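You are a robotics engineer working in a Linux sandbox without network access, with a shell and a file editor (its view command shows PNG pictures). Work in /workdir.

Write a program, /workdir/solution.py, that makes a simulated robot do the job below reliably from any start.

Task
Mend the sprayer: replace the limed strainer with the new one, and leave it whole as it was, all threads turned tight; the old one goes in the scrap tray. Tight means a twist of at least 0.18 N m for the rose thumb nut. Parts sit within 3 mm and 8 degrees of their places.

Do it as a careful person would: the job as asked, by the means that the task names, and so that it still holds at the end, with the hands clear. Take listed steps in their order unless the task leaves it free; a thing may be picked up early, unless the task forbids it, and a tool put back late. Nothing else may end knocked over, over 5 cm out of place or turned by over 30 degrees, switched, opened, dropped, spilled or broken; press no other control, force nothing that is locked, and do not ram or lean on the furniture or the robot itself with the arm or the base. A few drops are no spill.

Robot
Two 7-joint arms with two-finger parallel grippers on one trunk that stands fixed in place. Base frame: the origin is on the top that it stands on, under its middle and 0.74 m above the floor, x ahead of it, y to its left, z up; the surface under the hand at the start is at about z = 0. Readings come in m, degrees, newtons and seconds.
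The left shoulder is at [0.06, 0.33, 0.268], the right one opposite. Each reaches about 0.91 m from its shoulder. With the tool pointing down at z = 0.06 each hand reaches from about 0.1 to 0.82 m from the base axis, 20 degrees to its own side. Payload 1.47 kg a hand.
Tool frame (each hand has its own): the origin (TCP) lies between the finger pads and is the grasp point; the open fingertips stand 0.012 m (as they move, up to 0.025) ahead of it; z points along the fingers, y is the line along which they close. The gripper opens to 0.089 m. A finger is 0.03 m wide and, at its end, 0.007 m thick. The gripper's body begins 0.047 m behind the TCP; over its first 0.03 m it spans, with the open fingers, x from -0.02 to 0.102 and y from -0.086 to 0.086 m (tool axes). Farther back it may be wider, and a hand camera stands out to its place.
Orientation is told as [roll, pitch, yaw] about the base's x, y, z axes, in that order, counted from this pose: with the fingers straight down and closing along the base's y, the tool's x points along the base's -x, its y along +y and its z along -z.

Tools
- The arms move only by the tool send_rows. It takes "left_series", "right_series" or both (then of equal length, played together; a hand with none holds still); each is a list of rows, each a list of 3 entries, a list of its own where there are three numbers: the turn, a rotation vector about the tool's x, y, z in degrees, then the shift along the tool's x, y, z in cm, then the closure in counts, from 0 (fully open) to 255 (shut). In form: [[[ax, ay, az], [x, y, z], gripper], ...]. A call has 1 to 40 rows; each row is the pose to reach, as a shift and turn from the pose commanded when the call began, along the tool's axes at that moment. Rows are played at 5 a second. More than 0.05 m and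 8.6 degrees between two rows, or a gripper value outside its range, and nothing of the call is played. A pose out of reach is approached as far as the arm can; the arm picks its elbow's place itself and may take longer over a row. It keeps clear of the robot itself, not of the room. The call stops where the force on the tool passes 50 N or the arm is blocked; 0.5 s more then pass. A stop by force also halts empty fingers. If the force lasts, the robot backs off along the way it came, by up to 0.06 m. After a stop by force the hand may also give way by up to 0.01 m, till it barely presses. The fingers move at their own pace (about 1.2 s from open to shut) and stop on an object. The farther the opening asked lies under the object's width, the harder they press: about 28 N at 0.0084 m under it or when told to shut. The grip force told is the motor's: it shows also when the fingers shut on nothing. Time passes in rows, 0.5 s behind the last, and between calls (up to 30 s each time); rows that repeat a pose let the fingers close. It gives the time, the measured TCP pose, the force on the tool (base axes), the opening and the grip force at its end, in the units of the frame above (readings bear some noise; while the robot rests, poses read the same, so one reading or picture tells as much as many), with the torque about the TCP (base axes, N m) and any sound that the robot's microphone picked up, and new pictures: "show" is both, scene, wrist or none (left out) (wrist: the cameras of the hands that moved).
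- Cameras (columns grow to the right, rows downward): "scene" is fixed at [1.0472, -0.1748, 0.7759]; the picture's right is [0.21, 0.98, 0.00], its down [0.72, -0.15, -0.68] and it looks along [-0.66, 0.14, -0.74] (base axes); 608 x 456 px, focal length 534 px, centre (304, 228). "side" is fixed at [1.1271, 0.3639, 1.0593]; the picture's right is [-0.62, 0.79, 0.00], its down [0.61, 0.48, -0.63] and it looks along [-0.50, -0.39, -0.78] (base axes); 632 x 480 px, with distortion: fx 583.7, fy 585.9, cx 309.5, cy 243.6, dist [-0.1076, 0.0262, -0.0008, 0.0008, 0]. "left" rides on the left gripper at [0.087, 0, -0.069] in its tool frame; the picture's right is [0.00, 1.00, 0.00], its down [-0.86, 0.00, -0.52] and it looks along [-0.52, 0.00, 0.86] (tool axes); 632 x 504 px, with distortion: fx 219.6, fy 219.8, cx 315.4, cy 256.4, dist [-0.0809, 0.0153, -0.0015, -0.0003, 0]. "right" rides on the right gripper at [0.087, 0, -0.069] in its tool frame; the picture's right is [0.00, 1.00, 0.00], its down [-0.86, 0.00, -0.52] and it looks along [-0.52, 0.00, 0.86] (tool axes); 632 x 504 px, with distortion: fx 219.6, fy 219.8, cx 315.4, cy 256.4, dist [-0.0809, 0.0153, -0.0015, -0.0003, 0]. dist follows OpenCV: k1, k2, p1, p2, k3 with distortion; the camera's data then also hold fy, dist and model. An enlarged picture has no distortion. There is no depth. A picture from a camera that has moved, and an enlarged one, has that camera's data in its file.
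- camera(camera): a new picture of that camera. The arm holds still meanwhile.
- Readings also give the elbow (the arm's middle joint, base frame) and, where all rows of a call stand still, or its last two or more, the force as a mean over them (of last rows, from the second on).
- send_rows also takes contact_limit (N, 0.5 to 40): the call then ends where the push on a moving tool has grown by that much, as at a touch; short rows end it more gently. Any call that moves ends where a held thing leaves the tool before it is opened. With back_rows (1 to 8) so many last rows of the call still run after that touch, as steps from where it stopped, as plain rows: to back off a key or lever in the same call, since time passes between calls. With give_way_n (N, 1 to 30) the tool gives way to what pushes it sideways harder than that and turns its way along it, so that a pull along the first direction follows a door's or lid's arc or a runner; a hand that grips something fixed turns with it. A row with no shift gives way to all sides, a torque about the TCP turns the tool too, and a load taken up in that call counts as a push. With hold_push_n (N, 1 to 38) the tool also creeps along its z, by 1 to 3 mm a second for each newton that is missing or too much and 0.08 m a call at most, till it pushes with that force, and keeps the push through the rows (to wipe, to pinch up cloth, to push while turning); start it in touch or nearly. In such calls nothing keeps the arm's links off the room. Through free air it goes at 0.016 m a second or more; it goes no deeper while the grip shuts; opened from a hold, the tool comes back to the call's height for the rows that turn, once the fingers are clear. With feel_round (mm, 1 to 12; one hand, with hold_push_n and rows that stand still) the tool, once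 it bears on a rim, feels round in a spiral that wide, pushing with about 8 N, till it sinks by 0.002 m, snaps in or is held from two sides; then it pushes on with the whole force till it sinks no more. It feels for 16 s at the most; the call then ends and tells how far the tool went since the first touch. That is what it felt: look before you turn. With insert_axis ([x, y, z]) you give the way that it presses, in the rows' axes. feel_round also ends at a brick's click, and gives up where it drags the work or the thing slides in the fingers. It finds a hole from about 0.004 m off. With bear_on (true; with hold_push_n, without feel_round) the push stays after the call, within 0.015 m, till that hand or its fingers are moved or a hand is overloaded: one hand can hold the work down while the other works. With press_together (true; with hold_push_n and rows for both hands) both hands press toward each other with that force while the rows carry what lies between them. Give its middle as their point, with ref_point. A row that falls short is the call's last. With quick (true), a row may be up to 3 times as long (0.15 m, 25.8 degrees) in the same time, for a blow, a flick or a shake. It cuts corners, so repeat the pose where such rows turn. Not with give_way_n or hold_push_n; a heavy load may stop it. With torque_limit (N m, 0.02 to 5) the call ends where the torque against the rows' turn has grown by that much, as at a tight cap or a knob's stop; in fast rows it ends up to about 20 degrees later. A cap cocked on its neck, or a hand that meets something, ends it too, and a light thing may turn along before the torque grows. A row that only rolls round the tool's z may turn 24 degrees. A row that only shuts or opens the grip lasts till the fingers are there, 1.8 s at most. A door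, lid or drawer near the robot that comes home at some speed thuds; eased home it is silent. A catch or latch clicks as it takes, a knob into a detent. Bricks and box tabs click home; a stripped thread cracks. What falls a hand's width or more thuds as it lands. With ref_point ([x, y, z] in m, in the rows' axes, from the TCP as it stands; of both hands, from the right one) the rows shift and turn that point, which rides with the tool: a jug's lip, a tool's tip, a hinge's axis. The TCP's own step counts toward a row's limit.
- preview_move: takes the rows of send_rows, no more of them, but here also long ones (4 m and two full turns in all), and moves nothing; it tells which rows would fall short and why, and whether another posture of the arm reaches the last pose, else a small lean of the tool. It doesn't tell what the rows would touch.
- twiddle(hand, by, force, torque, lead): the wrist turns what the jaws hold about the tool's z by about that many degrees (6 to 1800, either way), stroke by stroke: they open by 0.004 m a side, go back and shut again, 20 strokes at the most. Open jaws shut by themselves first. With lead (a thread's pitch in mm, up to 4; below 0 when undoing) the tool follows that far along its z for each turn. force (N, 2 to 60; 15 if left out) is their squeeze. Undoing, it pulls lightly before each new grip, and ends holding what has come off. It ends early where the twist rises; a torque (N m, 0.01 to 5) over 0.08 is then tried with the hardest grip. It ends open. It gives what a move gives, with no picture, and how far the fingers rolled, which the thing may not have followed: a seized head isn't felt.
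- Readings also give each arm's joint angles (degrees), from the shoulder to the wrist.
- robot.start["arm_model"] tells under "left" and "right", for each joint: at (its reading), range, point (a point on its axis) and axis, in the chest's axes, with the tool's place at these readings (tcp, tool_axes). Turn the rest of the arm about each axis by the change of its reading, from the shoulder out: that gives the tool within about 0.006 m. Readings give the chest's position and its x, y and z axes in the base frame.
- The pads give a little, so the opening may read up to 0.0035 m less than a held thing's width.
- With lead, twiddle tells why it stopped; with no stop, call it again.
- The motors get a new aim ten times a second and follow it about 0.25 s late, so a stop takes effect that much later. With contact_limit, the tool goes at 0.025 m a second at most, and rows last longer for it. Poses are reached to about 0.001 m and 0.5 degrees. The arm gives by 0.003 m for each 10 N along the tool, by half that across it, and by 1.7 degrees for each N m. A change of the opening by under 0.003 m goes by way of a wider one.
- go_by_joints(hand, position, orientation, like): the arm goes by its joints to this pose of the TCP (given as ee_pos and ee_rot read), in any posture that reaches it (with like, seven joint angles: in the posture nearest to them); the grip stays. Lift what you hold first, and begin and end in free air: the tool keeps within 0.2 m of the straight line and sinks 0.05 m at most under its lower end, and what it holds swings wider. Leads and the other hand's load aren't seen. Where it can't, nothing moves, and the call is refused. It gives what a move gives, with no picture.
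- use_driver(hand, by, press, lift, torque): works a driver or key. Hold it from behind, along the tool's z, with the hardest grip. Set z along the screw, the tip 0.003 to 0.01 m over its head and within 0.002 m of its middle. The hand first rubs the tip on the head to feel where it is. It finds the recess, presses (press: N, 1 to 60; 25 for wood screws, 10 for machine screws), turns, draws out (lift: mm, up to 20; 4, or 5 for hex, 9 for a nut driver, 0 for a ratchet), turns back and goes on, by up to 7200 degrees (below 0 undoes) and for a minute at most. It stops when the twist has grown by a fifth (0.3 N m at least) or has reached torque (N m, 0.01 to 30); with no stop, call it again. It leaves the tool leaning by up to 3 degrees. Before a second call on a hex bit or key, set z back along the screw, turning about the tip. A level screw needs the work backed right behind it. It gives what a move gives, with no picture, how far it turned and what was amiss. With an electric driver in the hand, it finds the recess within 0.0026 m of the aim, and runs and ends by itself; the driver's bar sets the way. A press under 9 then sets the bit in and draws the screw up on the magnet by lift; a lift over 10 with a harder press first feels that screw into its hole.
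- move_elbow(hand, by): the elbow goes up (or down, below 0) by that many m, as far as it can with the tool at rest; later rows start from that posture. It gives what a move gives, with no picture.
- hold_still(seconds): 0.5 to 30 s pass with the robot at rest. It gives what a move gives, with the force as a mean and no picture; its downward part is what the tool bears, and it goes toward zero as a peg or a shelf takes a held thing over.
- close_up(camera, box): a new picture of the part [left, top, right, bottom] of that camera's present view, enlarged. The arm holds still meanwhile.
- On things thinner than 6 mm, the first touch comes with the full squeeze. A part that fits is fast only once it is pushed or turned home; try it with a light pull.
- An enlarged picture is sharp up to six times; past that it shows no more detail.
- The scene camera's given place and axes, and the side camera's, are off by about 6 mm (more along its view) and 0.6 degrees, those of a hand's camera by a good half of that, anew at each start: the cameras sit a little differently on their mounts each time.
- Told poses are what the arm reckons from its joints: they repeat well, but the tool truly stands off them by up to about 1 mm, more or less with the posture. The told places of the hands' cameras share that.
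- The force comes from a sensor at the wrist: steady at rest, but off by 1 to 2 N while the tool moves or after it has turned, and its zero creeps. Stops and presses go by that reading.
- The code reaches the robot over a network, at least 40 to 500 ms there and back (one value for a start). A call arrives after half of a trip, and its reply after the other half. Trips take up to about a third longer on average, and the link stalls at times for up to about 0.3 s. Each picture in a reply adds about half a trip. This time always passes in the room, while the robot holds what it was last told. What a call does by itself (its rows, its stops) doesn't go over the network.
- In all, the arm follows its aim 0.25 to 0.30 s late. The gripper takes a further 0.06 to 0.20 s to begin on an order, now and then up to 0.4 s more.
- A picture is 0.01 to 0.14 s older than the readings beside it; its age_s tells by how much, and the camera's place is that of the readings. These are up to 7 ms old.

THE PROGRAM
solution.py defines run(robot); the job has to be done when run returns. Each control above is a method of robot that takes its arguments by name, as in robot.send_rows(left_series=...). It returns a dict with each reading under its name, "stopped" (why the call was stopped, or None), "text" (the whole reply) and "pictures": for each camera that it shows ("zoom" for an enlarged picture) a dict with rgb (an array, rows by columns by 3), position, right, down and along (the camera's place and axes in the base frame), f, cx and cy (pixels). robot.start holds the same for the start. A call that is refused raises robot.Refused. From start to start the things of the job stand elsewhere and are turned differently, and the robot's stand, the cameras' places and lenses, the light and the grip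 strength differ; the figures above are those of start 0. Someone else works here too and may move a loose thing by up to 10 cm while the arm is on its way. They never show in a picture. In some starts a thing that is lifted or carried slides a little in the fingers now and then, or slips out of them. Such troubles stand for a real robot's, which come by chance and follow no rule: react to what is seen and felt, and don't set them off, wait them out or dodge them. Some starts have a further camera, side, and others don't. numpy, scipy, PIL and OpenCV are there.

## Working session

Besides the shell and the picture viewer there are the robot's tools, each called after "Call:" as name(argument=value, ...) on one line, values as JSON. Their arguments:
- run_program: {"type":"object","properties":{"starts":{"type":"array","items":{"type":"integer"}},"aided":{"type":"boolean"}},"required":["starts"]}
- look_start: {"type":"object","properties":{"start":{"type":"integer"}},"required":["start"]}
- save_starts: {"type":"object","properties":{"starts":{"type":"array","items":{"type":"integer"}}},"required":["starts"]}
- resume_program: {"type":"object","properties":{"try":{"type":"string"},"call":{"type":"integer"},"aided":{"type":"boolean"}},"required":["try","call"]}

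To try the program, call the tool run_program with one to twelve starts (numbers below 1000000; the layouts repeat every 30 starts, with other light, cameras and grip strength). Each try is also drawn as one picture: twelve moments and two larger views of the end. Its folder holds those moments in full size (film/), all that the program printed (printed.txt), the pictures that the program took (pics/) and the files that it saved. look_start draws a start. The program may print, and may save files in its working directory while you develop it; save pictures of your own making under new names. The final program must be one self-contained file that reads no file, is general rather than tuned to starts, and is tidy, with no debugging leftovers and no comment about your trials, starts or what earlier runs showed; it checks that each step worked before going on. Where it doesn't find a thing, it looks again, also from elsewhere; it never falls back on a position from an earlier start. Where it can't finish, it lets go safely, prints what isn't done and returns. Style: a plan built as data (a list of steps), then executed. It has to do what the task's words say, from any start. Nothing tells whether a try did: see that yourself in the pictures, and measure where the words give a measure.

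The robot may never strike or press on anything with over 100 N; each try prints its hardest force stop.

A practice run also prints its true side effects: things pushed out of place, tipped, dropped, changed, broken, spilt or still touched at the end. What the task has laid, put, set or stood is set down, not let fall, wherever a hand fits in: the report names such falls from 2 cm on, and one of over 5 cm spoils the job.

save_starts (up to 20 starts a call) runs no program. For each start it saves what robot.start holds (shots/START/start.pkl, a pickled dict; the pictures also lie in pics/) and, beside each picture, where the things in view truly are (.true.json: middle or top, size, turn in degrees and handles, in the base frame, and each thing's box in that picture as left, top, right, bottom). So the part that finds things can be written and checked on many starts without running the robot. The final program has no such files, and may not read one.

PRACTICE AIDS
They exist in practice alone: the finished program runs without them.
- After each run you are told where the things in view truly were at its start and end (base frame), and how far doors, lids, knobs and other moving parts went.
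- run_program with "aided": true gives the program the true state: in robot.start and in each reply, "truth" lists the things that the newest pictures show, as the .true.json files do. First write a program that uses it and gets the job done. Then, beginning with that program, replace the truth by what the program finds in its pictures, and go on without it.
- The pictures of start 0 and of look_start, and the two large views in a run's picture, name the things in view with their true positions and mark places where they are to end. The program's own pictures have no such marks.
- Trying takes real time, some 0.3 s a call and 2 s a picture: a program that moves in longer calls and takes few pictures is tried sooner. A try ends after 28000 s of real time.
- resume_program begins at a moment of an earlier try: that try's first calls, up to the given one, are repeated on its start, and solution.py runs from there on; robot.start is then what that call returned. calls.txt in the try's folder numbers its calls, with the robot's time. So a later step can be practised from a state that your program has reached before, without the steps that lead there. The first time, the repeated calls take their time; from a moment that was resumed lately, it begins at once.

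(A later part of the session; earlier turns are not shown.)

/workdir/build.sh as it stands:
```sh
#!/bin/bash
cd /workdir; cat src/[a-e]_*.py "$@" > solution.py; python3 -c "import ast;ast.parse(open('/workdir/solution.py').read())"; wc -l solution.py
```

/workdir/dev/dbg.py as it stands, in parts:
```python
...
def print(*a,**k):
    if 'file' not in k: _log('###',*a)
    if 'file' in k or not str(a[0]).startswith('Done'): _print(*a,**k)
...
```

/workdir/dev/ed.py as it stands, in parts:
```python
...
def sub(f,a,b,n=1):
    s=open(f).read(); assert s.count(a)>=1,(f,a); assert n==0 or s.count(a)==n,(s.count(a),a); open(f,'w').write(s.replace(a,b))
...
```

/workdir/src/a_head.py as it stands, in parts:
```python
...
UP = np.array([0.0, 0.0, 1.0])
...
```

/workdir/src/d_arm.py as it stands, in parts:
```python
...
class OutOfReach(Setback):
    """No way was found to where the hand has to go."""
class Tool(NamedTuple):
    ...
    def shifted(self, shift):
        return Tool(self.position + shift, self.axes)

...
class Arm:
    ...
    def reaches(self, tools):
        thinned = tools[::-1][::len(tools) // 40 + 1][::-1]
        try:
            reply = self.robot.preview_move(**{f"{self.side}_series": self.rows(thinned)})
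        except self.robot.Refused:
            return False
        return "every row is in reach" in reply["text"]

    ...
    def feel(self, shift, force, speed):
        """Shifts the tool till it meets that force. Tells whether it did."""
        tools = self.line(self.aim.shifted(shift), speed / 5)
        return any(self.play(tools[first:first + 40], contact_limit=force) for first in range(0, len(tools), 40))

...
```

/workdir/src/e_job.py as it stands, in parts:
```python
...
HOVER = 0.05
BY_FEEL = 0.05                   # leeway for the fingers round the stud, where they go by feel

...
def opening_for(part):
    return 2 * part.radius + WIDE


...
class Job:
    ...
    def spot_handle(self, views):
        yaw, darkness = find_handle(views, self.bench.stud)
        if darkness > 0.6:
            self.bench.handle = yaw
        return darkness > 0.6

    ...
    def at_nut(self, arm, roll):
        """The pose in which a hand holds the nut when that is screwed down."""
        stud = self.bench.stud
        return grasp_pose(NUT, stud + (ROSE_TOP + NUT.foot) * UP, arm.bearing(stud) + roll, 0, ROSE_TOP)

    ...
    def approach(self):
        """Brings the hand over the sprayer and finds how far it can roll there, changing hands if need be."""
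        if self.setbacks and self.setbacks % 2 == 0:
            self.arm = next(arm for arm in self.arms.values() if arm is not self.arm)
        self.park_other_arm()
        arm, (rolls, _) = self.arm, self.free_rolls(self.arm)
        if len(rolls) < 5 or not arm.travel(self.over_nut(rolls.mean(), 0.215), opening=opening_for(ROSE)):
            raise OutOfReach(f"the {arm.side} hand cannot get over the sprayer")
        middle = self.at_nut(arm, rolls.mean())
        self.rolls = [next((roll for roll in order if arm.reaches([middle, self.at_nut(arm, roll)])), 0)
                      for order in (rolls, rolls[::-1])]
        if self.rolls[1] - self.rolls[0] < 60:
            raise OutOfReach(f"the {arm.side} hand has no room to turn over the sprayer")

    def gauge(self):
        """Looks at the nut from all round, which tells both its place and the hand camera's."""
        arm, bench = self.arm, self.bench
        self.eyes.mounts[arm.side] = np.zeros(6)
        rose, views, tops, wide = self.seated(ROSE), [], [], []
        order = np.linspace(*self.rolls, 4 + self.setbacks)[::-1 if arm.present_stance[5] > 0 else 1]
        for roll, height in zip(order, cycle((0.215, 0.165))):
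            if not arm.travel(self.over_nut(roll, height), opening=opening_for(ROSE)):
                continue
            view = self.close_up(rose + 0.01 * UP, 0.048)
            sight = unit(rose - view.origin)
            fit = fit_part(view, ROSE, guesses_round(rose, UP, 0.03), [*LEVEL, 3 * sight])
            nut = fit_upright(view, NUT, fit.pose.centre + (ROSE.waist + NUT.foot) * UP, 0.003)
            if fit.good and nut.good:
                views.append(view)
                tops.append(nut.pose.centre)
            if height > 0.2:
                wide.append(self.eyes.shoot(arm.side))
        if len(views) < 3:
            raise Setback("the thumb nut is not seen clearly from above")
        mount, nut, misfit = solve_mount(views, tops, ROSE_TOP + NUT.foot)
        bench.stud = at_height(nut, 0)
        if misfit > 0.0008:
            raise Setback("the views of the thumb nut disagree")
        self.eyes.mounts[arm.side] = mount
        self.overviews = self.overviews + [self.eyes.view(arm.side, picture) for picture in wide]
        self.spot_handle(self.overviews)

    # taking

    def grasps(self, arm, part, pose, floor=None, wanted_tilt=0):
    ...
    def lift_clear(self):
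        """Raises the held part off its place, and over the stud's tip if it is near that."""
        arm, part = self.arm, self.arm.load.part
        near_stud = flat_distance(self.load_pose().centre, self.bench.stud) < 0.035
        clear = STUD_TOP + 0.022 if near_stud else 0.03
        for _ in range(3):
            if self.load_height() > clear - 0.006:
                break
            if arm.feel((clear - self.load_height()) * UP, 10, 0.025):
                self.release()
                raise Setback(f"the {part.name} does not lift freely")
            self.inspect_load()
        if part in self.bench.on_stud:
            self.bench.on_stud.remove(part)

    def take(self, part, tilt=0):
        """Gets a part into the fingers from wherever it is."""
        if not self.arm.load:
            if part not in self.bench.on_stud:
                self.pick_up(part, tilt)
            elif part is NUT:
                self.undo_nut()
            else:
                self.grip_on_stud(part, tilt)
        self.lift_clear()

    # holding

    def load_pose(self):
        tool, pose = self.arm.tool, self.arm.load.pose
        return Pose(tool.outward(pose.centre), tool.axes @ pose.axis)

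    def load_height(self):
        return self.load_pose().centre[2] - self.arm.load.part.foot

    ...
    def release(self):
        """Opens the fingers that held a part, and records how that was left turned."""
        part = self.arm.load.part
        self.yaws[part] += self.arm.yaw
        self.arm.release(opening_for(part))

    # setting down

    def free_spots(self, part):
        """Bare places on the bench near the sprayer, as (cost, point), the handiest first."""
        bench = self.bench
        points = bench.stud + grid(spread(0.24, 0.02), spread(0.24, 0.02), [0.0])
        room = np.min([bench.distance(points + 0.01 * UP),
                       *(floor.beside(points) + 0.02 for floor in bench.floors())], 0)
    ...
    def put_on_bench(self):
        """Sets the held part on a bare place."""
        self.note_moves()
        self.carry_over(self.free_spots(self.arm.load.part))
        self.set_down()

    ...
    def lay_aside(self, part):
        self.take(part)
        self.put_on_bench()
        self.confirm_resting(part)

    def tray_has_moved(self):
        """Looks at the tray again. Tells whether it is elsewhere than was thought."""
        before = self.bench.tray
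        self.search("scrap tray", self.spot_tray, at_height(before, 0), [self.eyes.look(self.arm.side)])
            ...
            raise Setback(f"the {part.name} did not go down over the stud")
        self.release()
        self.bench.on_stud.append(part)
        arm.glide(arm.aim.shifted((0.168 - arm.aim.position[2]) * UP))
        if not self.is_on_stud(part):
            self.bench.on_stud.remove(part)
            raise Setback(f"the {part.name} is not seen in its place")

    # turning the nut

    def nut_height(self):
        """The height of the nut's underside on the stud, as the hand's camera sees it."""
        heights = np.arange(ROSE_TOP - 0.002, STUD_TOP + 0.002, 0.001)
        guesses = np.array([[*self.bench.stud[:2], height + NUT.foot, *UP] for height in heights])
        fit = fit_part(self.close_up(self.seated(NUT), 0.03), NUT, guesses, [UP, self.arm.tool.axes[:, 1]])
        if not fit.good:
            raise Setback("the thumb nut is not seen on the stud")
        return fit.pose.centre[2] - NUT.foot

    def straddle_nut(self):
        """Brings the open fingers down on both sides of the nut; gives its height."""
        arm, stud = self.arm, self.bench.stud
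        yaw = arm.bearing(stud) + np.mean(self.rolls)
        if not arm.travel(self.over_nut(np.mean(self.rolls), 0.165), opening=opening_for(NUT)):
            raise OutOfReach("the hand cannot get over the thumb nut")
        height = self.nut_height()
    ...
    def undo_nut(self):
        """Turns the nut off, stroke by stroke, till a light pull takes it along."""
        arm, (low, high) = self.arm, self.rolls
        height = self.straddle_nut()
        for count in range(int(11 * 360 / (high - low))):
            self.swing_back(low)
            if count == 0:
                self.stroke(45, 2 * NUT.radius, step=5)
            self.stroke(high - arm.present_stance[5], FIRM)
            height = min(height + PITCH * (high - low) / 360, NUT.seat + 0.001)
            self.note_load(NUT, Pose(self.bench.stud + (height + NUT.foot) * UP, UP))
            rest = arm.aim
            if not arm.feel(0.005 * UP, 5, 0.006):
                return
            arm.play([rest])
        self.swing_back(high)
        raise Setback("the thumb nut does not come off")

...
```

View /tmp/m31.png

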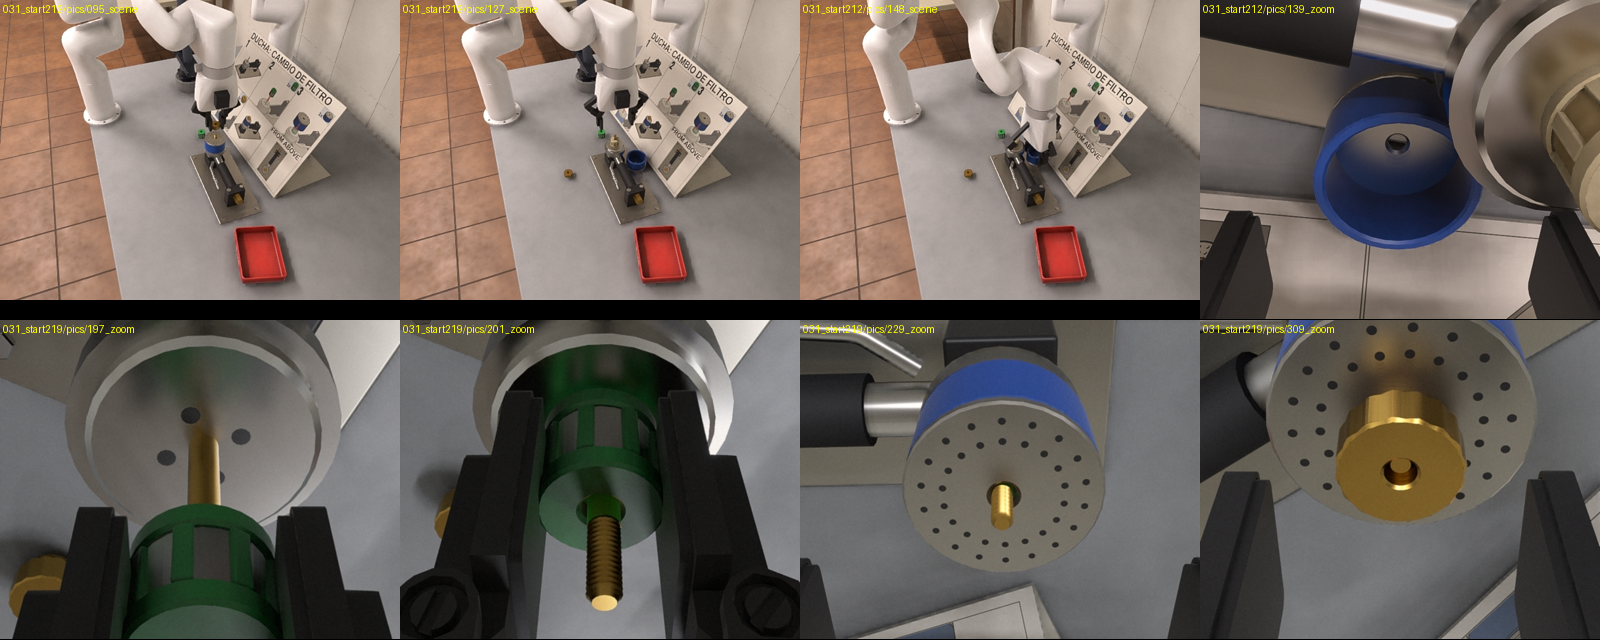

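Call:
run_program(starts=[222,223,224,225,226,227,228,229,230,231,232,233])

```text
start 222: the program ran to its end; ended at 421 s after 250 calls; force stops 0; side effects: none; picture: runs/032_start222/film.png
truly, at the start (base frame, m): new strainer middle [0.384, -0.021, 0.011], turned 175.0 degrees; spray rose middle [0.5, -0.05, 0.092], turned -90.0 degrees; rose thumb nut middle [0.5, -0.05, 0.116], turned -90.0 degrees; gun scrap top [0.727, -0.18, 0.004], turned 0.0 degrees; leaflet middle [0.649, 0.192, 0.133], turned -3.0 degrees
truly, at the end (base frame, m): new strainer middle [0.501, -0.05, 0.092], turned 160.0 degrees; spray rose middle [0.499, -0.05, 0.092], turned -90.0 degrees; rose thumb nut middle [0.5, -0.05, 0.116], turned 164.0 degrees; limed strainer middle [0.728, -0.175, 0.015], turned -177.0 degrees; gun scrap top [0.727, -0.18, 0.004], turned 0.0 degrees; leaflet middle [0.649, 0.192, 0.133], turned -3.0 degrees; scrap tray middle [0.727, -0.18, 0.014], turned 0.0 degrees
Done: find the things on the bench.
Done: bring a hand over the sprayer.
Done: measure the sprayer.
Done: undo the thumb nut and lay it aside.
Done: lift the rose off and lay it aside.
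Done: put the limed strainer in the scrap tray.
Done: put the new strainer on the stud.
Done: put the rose back.
Done: put the thumb nut back.
Done: run the thumb nut down its thread.
The thumb nut is down on the rose, turned to 0.32 N m.
Done: turn the thumb nut tight.
Done: take the hand clear.

start 223: the program ran to its end; ended at 421 s after 256 calls; force stops 0; side effects: none; picture: runs/032_start223/film.png
truly, at the start (base frame, m): new strainer middle [0.332, -0.083, 0.011], turned 168.0 degrees; spray rose middle [0.25, -0.1, 0.092], turned -180.0 degrees; rose thumb nut middle [0.25, -0.1, 0.116], turned -180.0 degrees; gun scrap top [0.195, -0.373, 0.004], turned -80.0 degrees; scrap tray middle [0.195, -0.373, 0.014], turned -80.0 degrees; leaflet middle [0.55, -0.095, 0.133], turned -73.0 degrees
truly, at the end (base frame, m): new strainer middle [0.251, -0.1, 0.092], turned -176.0 degrees; spray rose middle [0.25, -0.101, 0.092], turned 180.0 degrees; rose thumb nut middle [0.25, -0.1, 0.116], turned 58.0 degrees; limed strainer middle [0.2, -0.378, 0.015], turned -25.0 degrees; gun scrap top [0.195, -0.373, 0.004], turned -80.0 degrees; leaflet middle [0.55, -0.095, 0.133], turned -73.0 degrees; scrap tray middle [0.195, -0.373, 0.014], turned -80.0 degrees
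Done: find the things on the bench.
Done: bring a hand over the sprayer.
Done: measure the sprayer.
Done: undo the thumb nut and lay it aside.
Done: lift the rose off and lay it aside.
Done: put the limed strainer in the scrap tray.
Done: put the new strainer on the stud.
Done: put the rose back.
Done: put the thumb nut back.
Done: run the thumb nut down its thread.
The thumb nut is down on the rose, turned to 0.29 N m.
Done: turn the thumb nut tight.
Done: take the hand clear.

start 224: the program ran to its end; ended at 550 s after 318 calls; force stops 0; side effects: none; picture: runs/032_start224/film.png
truly, at the start (base frame, m): new strainer middle [0.105, -0.112, 0.011], turned -67.0 degrees; spray rose middle [0.25, -0.15, 0.092], turned -180.0 degrees; rose thumb nut middle [0.25, -0.15, 0.116], turned -180.0 degrees; gun scrap top [0.254, -0.452, 0.004], turned -69.0 degrees; leaflet middle [0.483, -0.282, 0.133], turned -93.0 degrees; scrap tray middle [0.254, -0.452, 0.014], turned -69.0 degrees
truly, at the end (base frame, m): new strainer middle [0.251, -0.15, 0.092], turned -53.0 degrees; spray rose middle [0.249, -0.15, 0.092], turned -180.0 degrees; rose thumb nut middle [0.25, -0.15, 0.116], turned 72.0 degrees; limed strainer middle [0.26, -0.45, 0.015], turned 15.0 degrees; gun scrap top [0.254, -0.452, 0.004], turned -69.0 degrees; leaflet middle [0.483, -0.282, 0.133], turned -93.0 degrees; scrap tray middle [0.254, -0.452, 0.014], turned -69.0 degrees
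Done: find the things on the bench.
Done: bring a hand over the sprayer.
Done: measure the sprayer.
Done: undo the thumb nut and lay it aside.
Done: lift the rose off and lay it aside.
Done: put the limed strainer in the scrap tray.
Setback while trying to put the new strainer on the stud: the new strainer left the fingers.
Setback while trying to put the new strainer on the stud: the fingers did not get hold of the new strainer.
Done: put the new strainer on the stud.
Done: put the rose back.
Done: put the thumb nut back.
Done: run the thumb nut down its thread.
The thumb nut is down on the rose, turned to 0.27 N m.
Done: turn the thumb nut tight.
Done: take the hand clear.

start 225: the program ran to its end; ended at 452 s after 257 calls; force stops 0; side effects: none; picture: runs/032_start225/film.png
truly, at the start (base frame, m): new strainer middle [0.808, 0.094, 0.011], turned -32.0 degrees; spray rose middle [0.6, 0.05, 0.092], turned 90.0 degrees; rose thumb nut middle [0.6, 0.05, 0.116], turned 90.0 degrees; gun scrap top [0.28, -0.026, 0.004], turned -153.0 degrees; scrap tray middle [0.28, -0.026, 0.014], turned -153.0 degrees; leaflet middle [0.61, -0.218, 0.133], turned -164.0 degrees
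truly, at the end (base frame, m): new strainer middle [0.601, 0.05, 0.092], turned -48.0 degrees; spray rose middle [0.6, 0.051, 0.092], turned 90.0 degrees; rose thumb nut middle [0.6, 0.05, 0.116], turned -16.0 degrees; limed strainer middle [0.281, -0.029, 0.015], turned -75.0 degrees; gun scrap top [0.28, -0.026, 0.004], turned -153.0 degrees; leaflet middle [0.61, -0.218, 0.133], turned -164.0 degrees; scrap tray middle [0.28, -0.026, 0.014], turned -153.0 degrees
Done: find the things on the bench.
Done: bring a hand over the sprayer.
Done: measure the sprayer.
Done: undo the thumb nut and lay it aside.
Done: lift the rose off and lay it aside.
Done: put the limed strainer in the scrap tray.
Done: put the new strainer on the stud.
Done: put the rose back.
Done: put the thumb nut back.
Done: run the thumb nut down its thread.
The thumb nut is down on the rose, turned to 0.28 N m.
Done: turn the thumb nut tight.
Done: take the hand clear.

start 226: the program ran to its end; ended at 454 s after 255 calls; force stops 0; side effects: none; picture: runs/032_start226/film.png
truly, at the start (base frame, m): new strainer middle [0.292, -0.151, 0.011], turned 78.0 degrees; spray rose middle [0.5, -0.05, 0.092], turned -90.0 degrees; rose thumb nut middle [0.5, -0.05, 0.116], turned -90.0 degrees; gun scrap top [0.847, -0.122, 0.004], turned 23.0 degrees; leaflet middle [0.537, 0.206, 0.133], turned 17.0 degrees
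truly, at the end (base frame, m): new strainer middle [0.501, -0.05, 0.092], turned 79.0 degrees; spray rose middle [0.5, -0.05, 0.092], turned -90.0 degrees; rose thumb nut middle [0.5, -0.05, 0.116], turned 167.0 degrees; limed strainer middle [0.845, -0.124, 0.015], turned 118.0 degrees; gun scrap top [0.847, -0.122, 0.004], turned 23.0 degrees; leaflet middle [0.537, 0.206, 0.133], turned 17.0 degrees
Done: find the things on the bench.
Done: bring a hand over the sprayer.
Done: measure the sprayer.
Done: undo the thumb nut and lay it aside.
Done: lift the rose off and lay it aside.
Done: put the limed strainer in the scrap tray.
Done: put the new strainer on the stud.
Done: put the rose back.
Done: put the thumb nut back.
Done: run the thumb nut down its thread.
The thumb nut is down on the rose, turned to 0.28 N m.
Done: turn the thumb nut tight.
Done: take the hand clear.

start 227: the program ran to its end; ended at 471 s after 293 calls; force stops 0; side effects: none; picture: runs/032_start227/film.png
truly, at the start (base frame, m): new strainer middle [0.302, 0.221, 0.011], turned 31.0 degrees; spray rose middle [0.248, 0.177, 0.092], turned 135.0 degrees; rose thumb nut middle [0.248, 0.177, 0.116], turned 135.0 degrees; gun scrap top [0.093, -0.145, 0.004], turned -123.0 degrees; leaflet middle [0.493, 0.047, 0.133], turned -148.0 degrees
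truly, at the end (base frame, m): new strainer middle [0.248, 0.176, 0.092], turned 16.0 degrees; spray rose middle [0.247, 0.176, 0.092], turned 135.0 degrees; rose thumb nut middle [0.248, 0.177, 0.116], turned 16.0 degrees; limed strainer middle [0.095, -0.156, 0.015], turned 80.0 degrees; gun scrap top [0.093, -0.145, 0.004], turned -123.0 degrees; leaflet middle [0.493, 0.047, 0.133], turned -148.0 degrees
Done: find the things on the bench.
Done: bring a hand over the sprayer.
Done: measure the sprayer.
Setback while trying to undo the thumb nut and lay it aside: the thumb nut left the fingers.
Done: undo the thumb nut and lay it aside.
Done: lift the rose off and lay it aside.
Done: put the limed strainer in the scrap tray.
Done: put the new strainer on the stud.
Done: put the rose back.
Done: put the thumb nut back.
Done: run the thumb nut down its thread.
The thumb nut is down on the rose, turned to 0.28 N m.
Done: turn the thumb nut tight.
Done: take the hand clear.

start 228: the program ran to its end; ended at 461 s after 263 calls; force stops 0; side effects: none; picture: runs/032_start228/film.png
truly, at the start (base frame, m): new strainer middle [0.418, -0.181, 0.011], turned -39.0 degrees; spray rose middle [0.4, -0.05, 0.092], turned -90.0 degrees; rose thumb nut middle [0.4, -0.05, 0.116], turned -90.0 degrees; gun scrap top [0.718, -0.086, 0.004], turned 7.0 degrees; leaflet middle [0.406, 0.163, 0.133], turned 19.0 degrees
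truly, at the end (base frame, m): new strainer middle [0.399, -0.05, 0.092], turned -24.0 degrees; spray rose middle [0.4, -0.05, 0.092], turned -90.0 degrees; rose thumb nut middle [0.4, -0.05, 0.116], turned 162.0 degrees; limed strainer middle [0.718, -0.083, 0.015], turned -176.0 degrees; gun scrap top [0.718, -0.086, 0.004], turned 7.0 degrees; leaflet middle [0.406, 0.163, 0.133], turned 19.0 degrees
Done: find the things on the bench.
Done: bring a hand over the sprayer.
Done: measure the sprayer.
Done: undo the thumb nut and lay it aside.
Done: lift the rose off and lay it aside.
Done: put the limed strainer in the scrap tray.
Done: put the new strainer on the stud.
Done: put the rose back.
Done: put the thumb nut back.
Done: run the thumb nut down its thread.
The thumb nut is down on the rose, turned to 0.28 N m.
Done: turn the thumb nut tight.
Done: take the hand clear.

start 229: the program ran to its end; ended at 457 s after 272 calls; force stops 0; side effects: none; picture: runs/032_start229/film.png
truly, at the start (base frame, m): new strainer middle [0.246, 0.021, 0.011], turned 179.0 degrees; spray rose middle [0.177, -0.106, 0.092], turned -135.0 degrees; rose thumb nut middle [0.177, -0.106, 0.116], turned -135.0 degrees; gun scrap top [0.266, -0.356, 0.004], turned -14.0 degrees; leaflet middle [0.501, 0.043, 0.133], turned -33.0 degrees; scrap tray middle [0.266, -0.356, 0.014], turned -14.0 degrees
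truly, at the end (base frame, m): new strainer middle [0.177, -0.107, 0.092], turned 164.0 degrees; spray rose middle [0.177, -0.106, 0.092], turned -135.0 degrees; rose thumb nut middle [0.177, -0.106, 0.116], turned 113.0 degrees; limed strainer middle [0.265, -0.357, 0.015], turned 152.0 degrees; gun scrap top [0.266, -0.356, 0.004], turned -14.0 degrees; scrap tray middle [0.266, -0.356, 0.014], turned -14.0 degrees; leaflet middle [0.501, 0.043, 0.133], turned -33.0 degrees
Done: find the things on the bench.
Done: bring a hand over the sprayer.
Done: measure the sprayer.
Done: undo the thumb nut and lay it aside.
Done: lift the rose off and lay it aside.
Done: put the limed strainer in the scrap tray.
Done: put the new strainer on the stud.
Done: put the rose back.
Done: put the thumb nut back.
Done: run the thumb nut down its thread.
The thumb nut is down on the rose, turned to 0.30 N m.
Done: turn the thumb nut tight.
Done: take the hand clear.

start 230: the program ran to its end; ended at 142 s after 103 calls; force stops 1, the hardest at 64 N; side effects: none; picture: runs/032_start230/film.png
truly, at the start (base frame, m): new strainer middle [0.196, 0.257, 0.011], turned 110.0 degrees; spray rose middle [0.2, 0.15, 0.092], turned -180.0 degrees; rose thumb nut middle [0.2, 0.15, 0.116], turned -180.0 degrees; gun scrap top [0.063, -0.142, 0.004], turned -123.0 degrees; leaflet middle [0.483, 0.205, 0.133], turned -85.0 degrees
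truly, at the end (base frame, m): new strainer middle [0.196, 0.257, 0.011], turned 110.0 degrees; spray rose middle [0.2, 0.151, 0.092], turned -175.0 degrees; rose thumb nut middle [0.2, 0.15, 0.119], turned -2.0 degrees; gun scrap top [0.063, -0.142, 0.004], turned -123.0 degrees; leaflet middle [0.483, 0.205, 0.133], turned -85.0 degrees
Done: find the things on the bench.
Done: bring a hand over the sprayer.
Done: measure the sprayer.
Setback while trying to undo the thumb nut and lay it aside: the arm fell short of a pose.
Setback while trying to undo the thumb nut and lay it aside: the arm fell short of a pose.
Setback while trying to undo the thumb nut and lay it aside: the arm fell short of a pose.
Setback while trying to undo the thumb nut and lay it aside: the arm fell short of a pose.
Setback while trying to undo the thumb nut and lay it aside: the arm fell short of a pose.
Setback while trying to undo the thumb nut and lay it aside: the arm fell short of a pose.
Setback while trying to undo the thumb nut and lay it aside: the arm fell short of a pose.
Setback while trying to undo the thumb nut and lay it aside: the arm fell short of a pose.
Setback while trying to undo the thumb nut and lay it aside: the arm fell short of a pose.
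Setback while trying to undo the thumb nut and lay it aside: the arm fell short of a pose.
Setback while trying to undo the thumb nut and lay it aside: the arm fell short of a pose.
Setback while trying to undo the thumb nut and lay it aside: the arm fell short of a pose.
Not done: undo the thumb nut and lay it aside; lift the rose off and lay it aside; put the limed strainer in the scrap tray; put the new strainer on the stud; put the rose back; put the thumb nut back; run the thumb nut down its thread; turn the thumb nut tight.

start 231: the program ran to its end; ended at 427 s after 253 calls; force stops 0; side effects: none; picture: runs/032_start231/film.png
truly, at the start (base frame, m): new strainer middle [0.68, -0.029, 0.011], turned -138.0 degrees; spray rose middle [0.6, 0.05, 0.092], turned 90.0 degrees; rose thumb nut middle [0.6, 0.05, 0.116], turned 90.0 degrees; gun scrap top [0.33, 0.029, 0.004], turned -176.0 degrees; scrap tray middle [0.33, 0.029, 0.014], turned -176.0 degrees; leaflet middle [0.685, -0.226, 0.133], turned 176.0 degrees
truly, at the end (base frame, m): new strainer middle [0.599, 0.05, 0.092], turned -124.0 degrees; spray rose middle [0.599, 0.05, 0.092], turned 90.0 degrees; rose thumb nut middle [0.6, 0.05, 0.116], turned -20.0 degrees; limed strainer middle [0.322, 0.032, 0.015], turned 43.0 degrees; gun scrap top [0.33, 0.029, 0.004], turned -176.0 degrees; leaflet middle [0.685, -0.226, 0.133], turned 176.0 degrees; scrap tray middle [0.33, 0.029, 0.014], turned -176.0 degrees
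Done: find the things on the bench.
Done: bring a hand over the sprayer.
Done: measure the sprayer.
Done: undo the thumb nut and lay it aside.
Done: lift the rose off and lay it aside.
Done: put the limed strainer in the scrap tray.
Done: put the new strainer on the stud.
Done: put the rose back.
Done: put the thumb nut back.
Done: run the thumb nut down its thread.
The thumb nut is down on the rose, turned to 0.27 N m.
Done: turn the thumb nut tight.
Done: take the hand clear.

start 232: the program ran to its end; ended at 422 s after 263 calls; force stops 0; side effects: none; picture: runs/032_start232/film.png
truly, at the start (base frame, m): new strainer middle [0.404, -0.046, 0.011], turned 177.0 degrees; spray rose middle [0.5, -0.05, 0.092], turned -90.0 degrees; rose thumb nut middle [0.5, -0.05, 0.116], turned -90.0 degrees; gun scrap top [0.794, -0.01, 0.004], turned 3.0 degrees; leaflet middle [0.563, 0.288, 0.133], turned 1.0 degrees
truly, at the end (base frame, m): new strainer middle [0.5, -0.05, 0.092], turned 177.0 degrees; spray rose middle [0.5, -0.049, 0.092], turned -90.0 degrees; rose thumb nut middle [0.5, -0.05, 0.116], turned 158.0 degrees; limed strainer middle [0.795, -0.009, 0.015], turned 167.0 degrees; gun scrap top [0.795, -0.01, 0.004], turned 3.0 degrees; leaflet middle [0.563, 0.288, 0.133], turned 1.0 degrees
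Done: find the things on the bench.
Done: bring a hand over the sprayer.
Done: measure the sprayer.
Done: undo the thumb nut and lay it aside.
Done: lift the rose off and lay it aside.
Done: put the limed strainer in the scrap tray.
Done: put the new strainer on the stud.
Done: put the rose back.
Done: put the thumb nut back.
Done: run the thumb nut down its thread.
The thumb nut is down on the rose, turned to 0.29 N m.
Done: turn the thumb nut tight.
Done: take the hand clear.

start 233: the program ran to its end; ended at 478 s after 257 calls; force stops 0; side effects: none; picture: runs/032_start233/film.png
truly, at the start (base frame, m): new strainer middle [0.219, 0.064, 0.011], turned 4.0 degrees; spray rose middle [0.25, -0.1, 0.092], turned -180.0 degrees; rose thumb nut middle [0.25, -0.1, 0.116], turned -180.0 degrees; gun scrap top [0.228, -0.394, 0.004], turned -65.0 degrees; leaflet middle [0.522, -0.203, 0.133], turned -80.0 degrees; scrap tray middle [0.228, -0.394, 0.014], turned -65.0 degrees
truly, at the end (base frame, m): new strainer middle [0.25, -0.099, 0.092], turned -11.0 degrees; spray rose middle [0.249, -0.1, 0.092], turned -180.0 degrees; rose thumb nut middle [0.25, -0.1, 0.116], turned 65.0 degrees; limed strainer middle [0.23, -0.393, 0.015], turned 19.0 degrees; gun scrap top [0.228, -0.394, 0.004], turned -65.0 degrees; leaflet middle [0.522, -0.203, 0.133], turned -80.0 degrees; scrap tray middle [0.228, -0.394, 0.014], turned -65.0 degrees
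Done: find the things on the bench.
Done: bring a hand over the sprayer.
Done: measure the sprayer.
Done: undo the thumb nut and lay it aside.
Done: lift the rose off and lay it aside.
Done: put the limed strainer in the scrap tray.
Done: put the new strainer on the stud.
Done: put the rose back.
Done: put the thumb nut back.
Done: run the thumb nut down its thread.
The thumb nut is down on the rose, turned to 0.27 N m.
Done: turn the thumb nut tight.
Done: take the hand clear.
```

View /workdir/runs/032_start230/film.png

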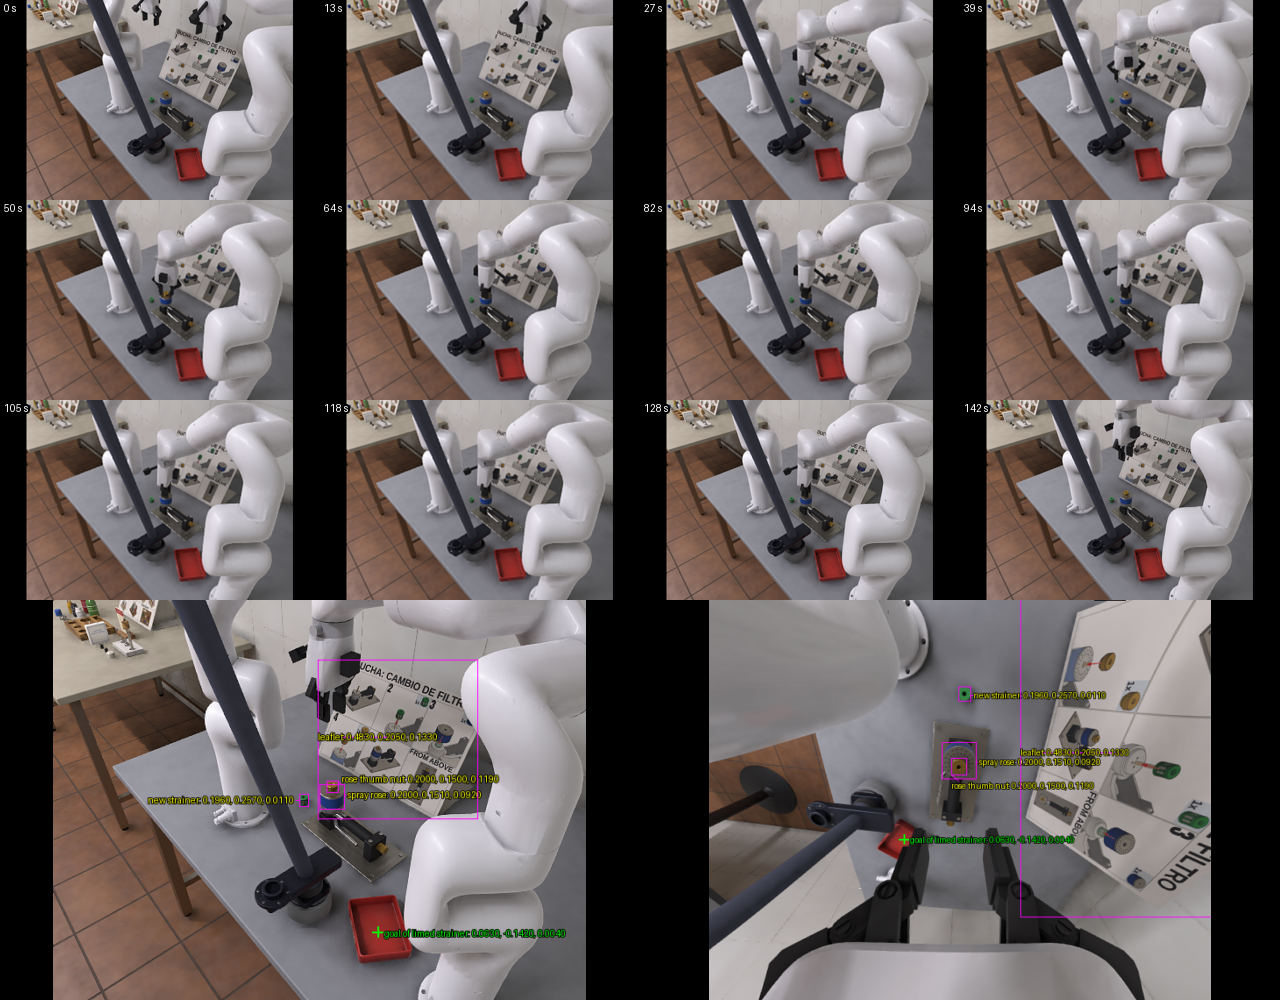

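```bash
cd /workdir; cat runs/032_start230/calls.txt | tr '\n' ';'; echo; ls runs/032_start230/pics | grep -v json | tr '\n' ' '; cat dev/dbg.py
```

```text
1 0.5 s close_up;2 1.2 s close_up;3 5.2 s close_up;4 6.7 s preview_move;5 8.4 s send_rows;6 9.6 s move_elbow;7 10.0 s preview_move;8 13.3 s send_rows;9 14.4 s move_elbow;10 14.8 s preview_move;11 18.6 s send_rows;12 19.8 s move_elbow;13 20.1 s preview_move;14 20.5 s preview_move;15 20.8 s preview_move;16 21.2 s preview_move;17 21.6 s preview_move;18 22.1 s preview_move;19 22.4 s preview_move;20 22.8 s preview_move;21 23.1 s preview_move;22 27.4 s send_rows;23 28.9 s hold_still;24 29.3 s close_up;25 30.0 s camera;26 30.5 s preview_move;27 32.9 s send_rows;28 34.1 s move_elbow;29 35.6 s hold_still;30 35.9 s close_up;31 36.6 s preview_move;32 39.1 s send_rows;33 40.3 s move_elbow;34 41.9 s hold_still;35 42.2 s close_up;36 42.9 s camera;37 43.4 s preview_move;38 43.8 s preview_move;39 44.2 s preview_move;40 46.0 s send_rows;41 47.5 s hold_still;42 47.9 s close_up;43 50.5 s send_rows;44 52.6 s send_rows;45 55.9 s send_rows;46 58.3 s send_rows;47 59.8 s send_rows;48 60.8 s send_rows;49 64.0 s send_rows;50 67.2 s send_rows;51 68.7 s send_rows;52 69.8 s send_rows;53 72.7 s send_rows;54 76.0 s send_rows;55 77.5 s send_rows;56 78.6 s send_rows;57 81.7 s send_rows;58 85.0 s send_rows;59 86.6 s send_rows;60 87.7 s send_rows;61 90.6 s send_rows;62 93.9 s send_rows;63 95.5 s send_rows;64 96.6 s send_rows;65 99.4 s send_rows;66 102.6 s send_rows;67 104.2 s send_rows;68 105.3 s send_rows;69 108.4 s send_rows;70 111.5 s send_rows;71 113.4 s send_rows;72 114.6 s send_rows;73 115.6 s send_rows;74 116.8 s send_rows;75 117.8 s send_rows;76 119.0 s send_rows;77 120.0 s send_rows;78 121.1 s send_rows;79 122.3 s send_rows;80 123.3 s send_rows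;81 124.4 s send_rows;82 125.5 s send_rows;83 127.0 s hold_still;84 127.3 s camera;85 127.8 s camera;86 128.3 s camera;87 130.5 s preview_move;88 130.9 s preview_move;89 131.4 s preview_move;90 131.7 s preview_move;91 132.1 s preview_move;92 132.4 s preview_move;93 132.8 s preview_move;94 133.1 s preview_move;95 133.5 s preview_move;96 133.8 s preview_move;97 134.3 s preview_move;98 135.9 s send_rows;99 137.3 s send_rows;100 138.8 s send_rows;101 139.1 s preview_move;102 141.2 s send_rows;103 142.3 s move_elbow;
000_left.png 000_right.png 000_scene.png 000_side.png 001_zoom.png 002_zoom.png 003_zoom.png 028_zoom.png 029_right.png 035_zoom.png 041_zoom.png 042_right.png 049_zoom.png 104_right.png 105_scene.png 106_side.png 

# ---- development wrapper (not part of the final program)
import time as _time, pickle as _pickle, functools as _ft, re as _re, os as _os
np.set_printoptions(precision=4, suppress=True, linewidth=200)
_S={'n':0,'truth':{},'t':0,'pic':None}
def _log(*a):
    with open('log.txt','a') as f: print(f"[{_S['n']} {_S['t']}]",*a,file=f)
def _short(l):
    l=_re.sub(r'stopped in row (\d+) \(\w+ hand\): the force on the tool changed by as much as was asked.*',r'STOP\1',l)
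    return _re.sub(r'stopped in row (\d+) \(\w+ hand\): the torque grew by the amount asked.*',r'TORQ\1',l)
class _Proxy:
    def __init__(s,r): s._r=r; s.start=r.start; s.Refused=r.Refused; s.h='right'
    def __getattr__(s,name):
        f=getattr(s._r,name)
        def call(**kw):
            try: rep=f(**kw)
            except Exception as e:
                _log('REFUSED',name,e); raise
            _S['n']+=1; _S['t']=rep.get('time',_S['t'])
            if name in('send_rows','hold_still','go_by_joints','move_elbow'):
                if name=='send_rows': s.h='left' if 'left_series' in kw else 'right'
                if 'hand' in kw: s.h=kw['hand']
                h=s.h
                for l in rep['text'].split('\n'):
                    if _re.search('leant|thud|crack|struck|bump',l): _print('!!',_S['n'],l)
                extra=[_short(l) for l in rep['text'].split('\n') if not l.startswith(('left_','right_','left joints allow','right joints allow','chest','time','hardest','stops so'))]
                _log(' ',h[0],len(kw[h+'_series']) if name=='send_rows' else name[:4],*[f'{k[:7]}={v}' for k,v in kw.items() if 'series' not in k and k not in('insert_axis','seconds')],rep[h+'_ee_pos'],rep[h+'_ee_rot'],'F',rep[h+'_force'],'Mz',rep[h+'_moment'][2],'w',rep[h+'_width'],rep[h+'_finger_force'],'q',[round(q) for q in rep[h+'_joint angles']],*extra)
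            elif name=='preview_move' and 'every row' not in rep['text']: _log('  preview',rep['text'][-200:])
            elif name in('camera','close_up') and _re.search('thud|sound|click|crack',rep['text']): _log('  pic text',rep['text'])
            if rep.get('truth'):
                tr={t['name']:(t['centre'],t.get('tilt'),t.get('yaw')) for t in rep['truth'] if 'centre' in t}
                ch={k:v for k,v in tr.items() if _S['truth'].get(k)!=v}
                if ch: _log('     TRUTH',ch)
                _S['truth'].update(tr)
            return {k:v for k,v in rep.items() if k!='truth'}
        return call
def _fmt(x):
    if isinstance(x,Part): return x.name
    if isinstance(x,Fit): return f"Fit({x.pose.centre} {x.pose.axis.round(2)} e={x.edge:.2f} c={x.colour:.2f})"
    if isinstance(x,View): return x.camera
    if isinstance(x,(bool,np.bool_,float,int,str,type(None))): return str(round(x,4) if isinstance(x,float) else x)
    if isinstance(x,np.ndarray) and x.size<8: return str(x)
    if isinstance(x,tuple) and not isinstance(x,Tool): return '('+' '.join(_fmt(v) for v in x)+')'
    return ''
_vinit=View.__init__
def _vi(self,camera,picture,gains,mount):
    _vinit(self,camera,picture,gains,mount); self._src=(camera,picture,gains,np.array(mount))
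View.__init__=_vi
def _plain(v):
    if isinstance(v,View):
        c,p,g,m=v._src; return ('view',c,dict(p,rgb=cv2.imencode('.png',p['rgb'])[1]),g,m)
    if isinstance(v,Part): return ('part',v.name)
    if isinstance(v,Pose): return ('pose',*v)
    return v
_depth=[0]
def _wrap(f,name):
    @_ft.wraps(f)
    def g(*a,**k):
        top=name in _FITS and not _depth[0]
        if name in _FITS: _depth[0]+=1
        t=_time.process_time()
        try: r=f(*a,**k)
        finally:
            if name in _FITS: _depth[0]-=1
        if top:
            with open('cases.pkl','ab') as fh: _pickle.dump(dict(n=_S['n'],f=name,args=[_plain(v) for v in a],truth=dict(_S['truth'])),fh)
        if top or name not in _FITS:
            _log(name,*[_fmt(v) for v in a if isinstance(v,(Part,View))],'->',_fmt(r),(_fmt(a[0].arm.load.pose) if name=='inspect_load' else _fmt(a[0].bench.stud) if name in('gauge','is_on_stud') else a[0].arm.side if name=='choose_arm' else _fmt(a[0].bench.tray) if name=='spot_tray' else ''),f'{_time.process_time()-t:.1f}s')
        return r
    return g
_FITS=('fit_part','fit_upright','fit_resting','fit_held','refine')
for _n in _FITS+('find_leaflet','find_handle','solve_mount'): globals()[_n]=_wrap(globals()[_n],_n)
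for _n in ('choose_arm','hover_for','inspect_load','is_on_stud','slide_on','nut_height','tray_tilt','tray_has_moved','spot_tray'):
    if hasattr(Job,_n): setattr(Job,_n,_wrap(getattr(Job,_n),_n))
_print=print
def print(*a,**k):
    if 'file' not in k: _log('###',*a)
    if 'file' in k or not str(a[0]).startswith('Done'): _print(*a,**k)
_carry=carry_out
def carry_out(step,job,troubles):
    r=_carry(step,job,troubles)
    with open('state.txt','a') as f:
        b=job.bench; L=lambda v:None if v is None else np.asarray(v).tolist()
        _print(repr(dict(n=_S['n'],what=step.what,side=job.arm.side,stud=L(b.stud),handle=b.handle,leaflet=L(b.leaflet),tray=L(b.tray),on=[p.name for p in b.on_stud],loose={p.name:L(v) for p,v in b.loose.items()},mount=L(job.eyes.mounts[job.arm.side]),rolls=L(job.rolls),opening=job.arm.opening,gains={k:L(v) for k,v in job.eyes.gains.items()})),file=f)
    return r
_run=run
def run(robot):
    t=_time.process_time()
    _run(_Proxy(robot))
    print('cpu',round(_time.process_time()-t))
```

```bash
cd /workdir; cat > /tmp/p230.py <<'E'

def run(robot):
    print(robot.start['text'])
    r=robot.send_rows(right_series=[[[0,0,0],[0,0,-0.1*k],211] for k in range(1,6)],contact_limit=5); print(r['text'])
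    for a in (-20,-10,-5,-2,0,2,5,10,20):
        print(a,robot.preview_move(right_series=[[[0,0,a],[0,0,0],211],[[0,0,a],[0,0,-0.5],211],[[0,0,a],[0,0,-3],211],[[0,0,a],[0,0,-5],211]])['text'].split('\n')[-1][-300:])
E
./build.sh /tmp/p230.py; grep -l "" runs/02[0-9]_start{20,50,80,110}/state.txt runs/01[0-9]_start{20,50,80,110}/state.txt 2>/dev/null
```

```text
1960 solution.py
```

Call:
resume_program(try="runs/032_start230", call=70)

```text
start 230: the program ran to its end; ended at 117 s after 10 calls; force stops 0; side effects: gun nut is still touched; picture: runs/033_start230/film.png
truly, at the start (base frame, m): new strainer middle [0.196, 0.257, 0.011], turned 110.0 degrees; spray rose middle [0.2, 0.15, 0.092], turned -180.0 degrees; rose thumb nut middle [0.2, 0.15, 0.116], turned -180.0 degrees; gun scrap top [0.063, -0.142, 0.004], turned -123.0 degrees; leaflet middle [0.483, 0.205, 0.133], turned -85.0 degrees
truly, at the end (base frame, m): new strainer middle [0.196, 0.257, 0.011], turned 110.0 degrees; spray rose middle [0.2, 0.15, 0.092], turned -180.0 degrees; rose thumb nut middle [0.2, 0.15, 0.119], turned 0.0 degrees; gun scrap top [0.063, -0.142, 0.004], turned -123.0 degrees; leaflet middle [0.483, 0.205, 0.133], turned -85.0 degrees; scrap tray middle [0.063, -0.142, 0.014], turned -123.0 degrees
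ght_moment: [0.05, 0.0, 0.03]
right_width: 0.0256
right_finger_force: 25.0
right_joint angles: [51.1, 12.6, 23.8, 117.8, -6.7, 50.8, -40.0]
right_elbow: [0.1129, -0.2309, 0.544]
right hand out of reach, approached as far as the arm can: row 5 (row 5: the arm would meet the other arm; short by 0.003 m and 0.0 degrees)
right joints allow a turn about the tool's z of: [220.0, 0.0]
chest position: [-0.0001, -0.0001, 0.2679]
chest axes: [[1.0, 0.0, 0.0], [0.0, 1.0, 0.0], [0.0, 0.0, 1.0]]
-20 right hand would fall short: row 1, 2, 3, 4 (row 1: the arm would meet the other arm; short by 0.0 m and 20.0 degrees; no clear posture reaches the last pose from here; it does with the tool turned by [10.0, 11.0, 0.0] degrees about the base axes)
-10 right hand would fall short: row 1, 2, 3, 4 (row 1: the arm would meet the other arm; short by 0.0 m and 10.0 degrees; no clear posture reaches the last pose from here; it does with the tool turned by [2.0, 15.0, 0.0] degrees about the base axes)
-5 right hand would fall short: row 1, 2, 3, 4 (row 1: the arm would meet the other arm; short by 0.0 m and 5.0 degrees; no clear posture reaches the last pose from here; it does with the tool turned by [3.0, 15.0, 0.0] degrees about the base axes)
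-2 right hand would fall short: row 2, 3, 4 (row 2: the arm would meet the other arm; short by 0.005 m and 2.0 degrees; no clear posture reaches the last pose from here; it does with the tool turned by [4.0, 15.0, 0.0] degrees about the base axes)
0 right hand would fall short: row 2, 3, 4 (row 2: the arm would meet the other arm; short by 0.005 m and 0.0 degrees; no clear posture reaches the last pose from here; it does with the tool turned by [-7.0, 13.0, 0.0] degrees about the base axes)
2 right hand would fall short: row 2, 3, 4 (row 2: the arm would meet the other arm; short by 0.003 m and 0.0 degrees; no clear posture reaches the last pose from here; it does with the tool turned by [-7.0, 13.0, 0.0] degrees about the base axes)
5 right hand would fall short: row 3, 4 (row 3: the arm would meet the other arm; short by 0.023 m and 0.0 degrees; no clear posture reaches the last pose from here; it does with the tool turned by [-6.0, 14.0, 0.0] degrees about the base axes)
10 right hand would fall short: row 3, 4 (row 3: the arm would meet the other arm; short by 0.005 m and 0.0 degrees; no clear posture reaches the last pose from here; it does with the tool turned by [-5.0, 14.0, 0.0] degrees about the base axes)
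20 every row is in reach
```

```bash
cd /workdir; cat dev/ed.py; python3 - <<'E'
import sys; sys.path.insert(0,'dev')
from ed import *
sub(J,'''        middle = self.at_nut(arm, rolls.mean())
        self.rolls = [next((roll for roll in order if arm.reaches([middle, self.at_nut(arm, roll)])), 0)
                      for order in (rolls, rolls[::-1])]
        if self.rolls[1] - self.rolls[0] < 60:
            raise OutOfReach(f"the {arm.side} hand has no room to turn over the sprayer")
''','''        self.limit_rolls(rolls)

    def limit_rolls(self, rolls):
        """Keeps the rolls at which the hand can hold the nut and rise from it, with a little to spare."""
        def has_room(roll):
            low = self.at_nut(arm, roll + 3 * np.sign(roll - middle))
            return arm.reaches([self.at_nut(arm, middle), low, low.shifted(HOVER * UP)])

        arm, middle = self.arm, rolls.mean()
        ends = [next(filter(has_room, order), middle) for order in (rolls[rolls < middle], rolls[rolls > middle][::-1])]
        if ends[1] - ends[0] < LEAST_STROKE:
            raise OutOfReach(f"the {arm.side} hand has no room to turn over the sprayer")
        self.rolls = ends
''')
sub(J,'''        self.spot_handle(self.overviews)

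''','''        self.spot_handle(self.overviews)
        self.limit_rolls(np.arange(self.rolls[0], self.rolls[1] + 1, 7.5))

''')
sub(J,'''BY_FEEL = 0.05 ''','''LEAST_STROKE = 60
BY_FEEL = 0.05 ''')
sub(J,'''            if self.load_height() > clear - 0.006:
                break
            if arm.feel((clear - self.load_height()) * UP, 10, 0.025):
                self.release()
                raise''','''            rise = clear - self.load_height()
            if rise < 0.006:
                break
            if not arm.reaches([arm.aim.shifted(rise * UP)]) or arm.feel(rise * UP, 10, 0.025):
                self.put_back()
                raise''')
sub(J,'''        """Gets a part into the fingers from wherever it is."""
''','''        """Gets a part into the fingers from wherever it is."""
        if self.arm.load and part in self.bench.on_stud:
            self.put_back()
''')
sub(J,'''        self.arm.release(opening_for(part))

    # setting down
''','''        self.arm.release(opening_for(part))

    def put_back(self):
        """Lowers the held part onto whatever is under it, and lets go."""
        self.arm.feel(-(self.load_height() + 0.01) * UP, 3, 0.012)
        self.release()

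    # setting down
''')
sub(J,'''            try:
                self.put_on_bench()
            except Setback:
                if self.arm.load and self.arm.gripping:
                    self.arm.feel(-self.arm.aim.position[2] * UP, 3, 0.012)
''','''            try:
                self.lift_clear()
                self.put_on_bench()
            except Setback:
                if self.arm.load and self.arm.gripping:
                    self.put_back()
''')
sub(J,'''    # turning the nut

''','''    # turning the nut

    @property
    def stroke_ends(self):
        """The rolls between which the nut is turned. They close in after setbacks."""
        low, high = self.rolls
        inset = min(6 * self.setbacks, (high - low - LEAST_STROKE) / 2)
        return low + inset, high - inset

''')
s=open(J).read()
assert s.count('arm, (low, high) = self.arm, self.rolls')==3
open(J,'w').write(s.replace('arm, (low, high) = self.arm, self.rolls','arm, (low, high) = self.arm, self.stroke_ends'))
E
./build.sh dev/dbg.py; awk 'length>120' src/*.py; grep -l "fell short" runs/*/printed.txt
```

```text
H,V,B,A,J=[f'/workdir/src/{n}.py' for n in ('a_head','b_vision','c_bench','d_arm','e_job')]
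def sub(f,a,b,n=1):
    s=open(f).read(); assert s.count(a)>=1,(f,a); assert n==0 or s.count(a)==n,(s.count(a),a); open(f,'w').write(s.replace(a,b))
def cut(f,a,z,b):
    """replace from a up to (not including) z"""
    s=open(f).read(); i=s.index(a); j=s.index(z,i+1) if z else len(s); open(f,'w').write(s[:i]+b+s[j:])
2071 solution.py
runs/008_start16/printed.txt
runs/032_start230/printed.txt
```

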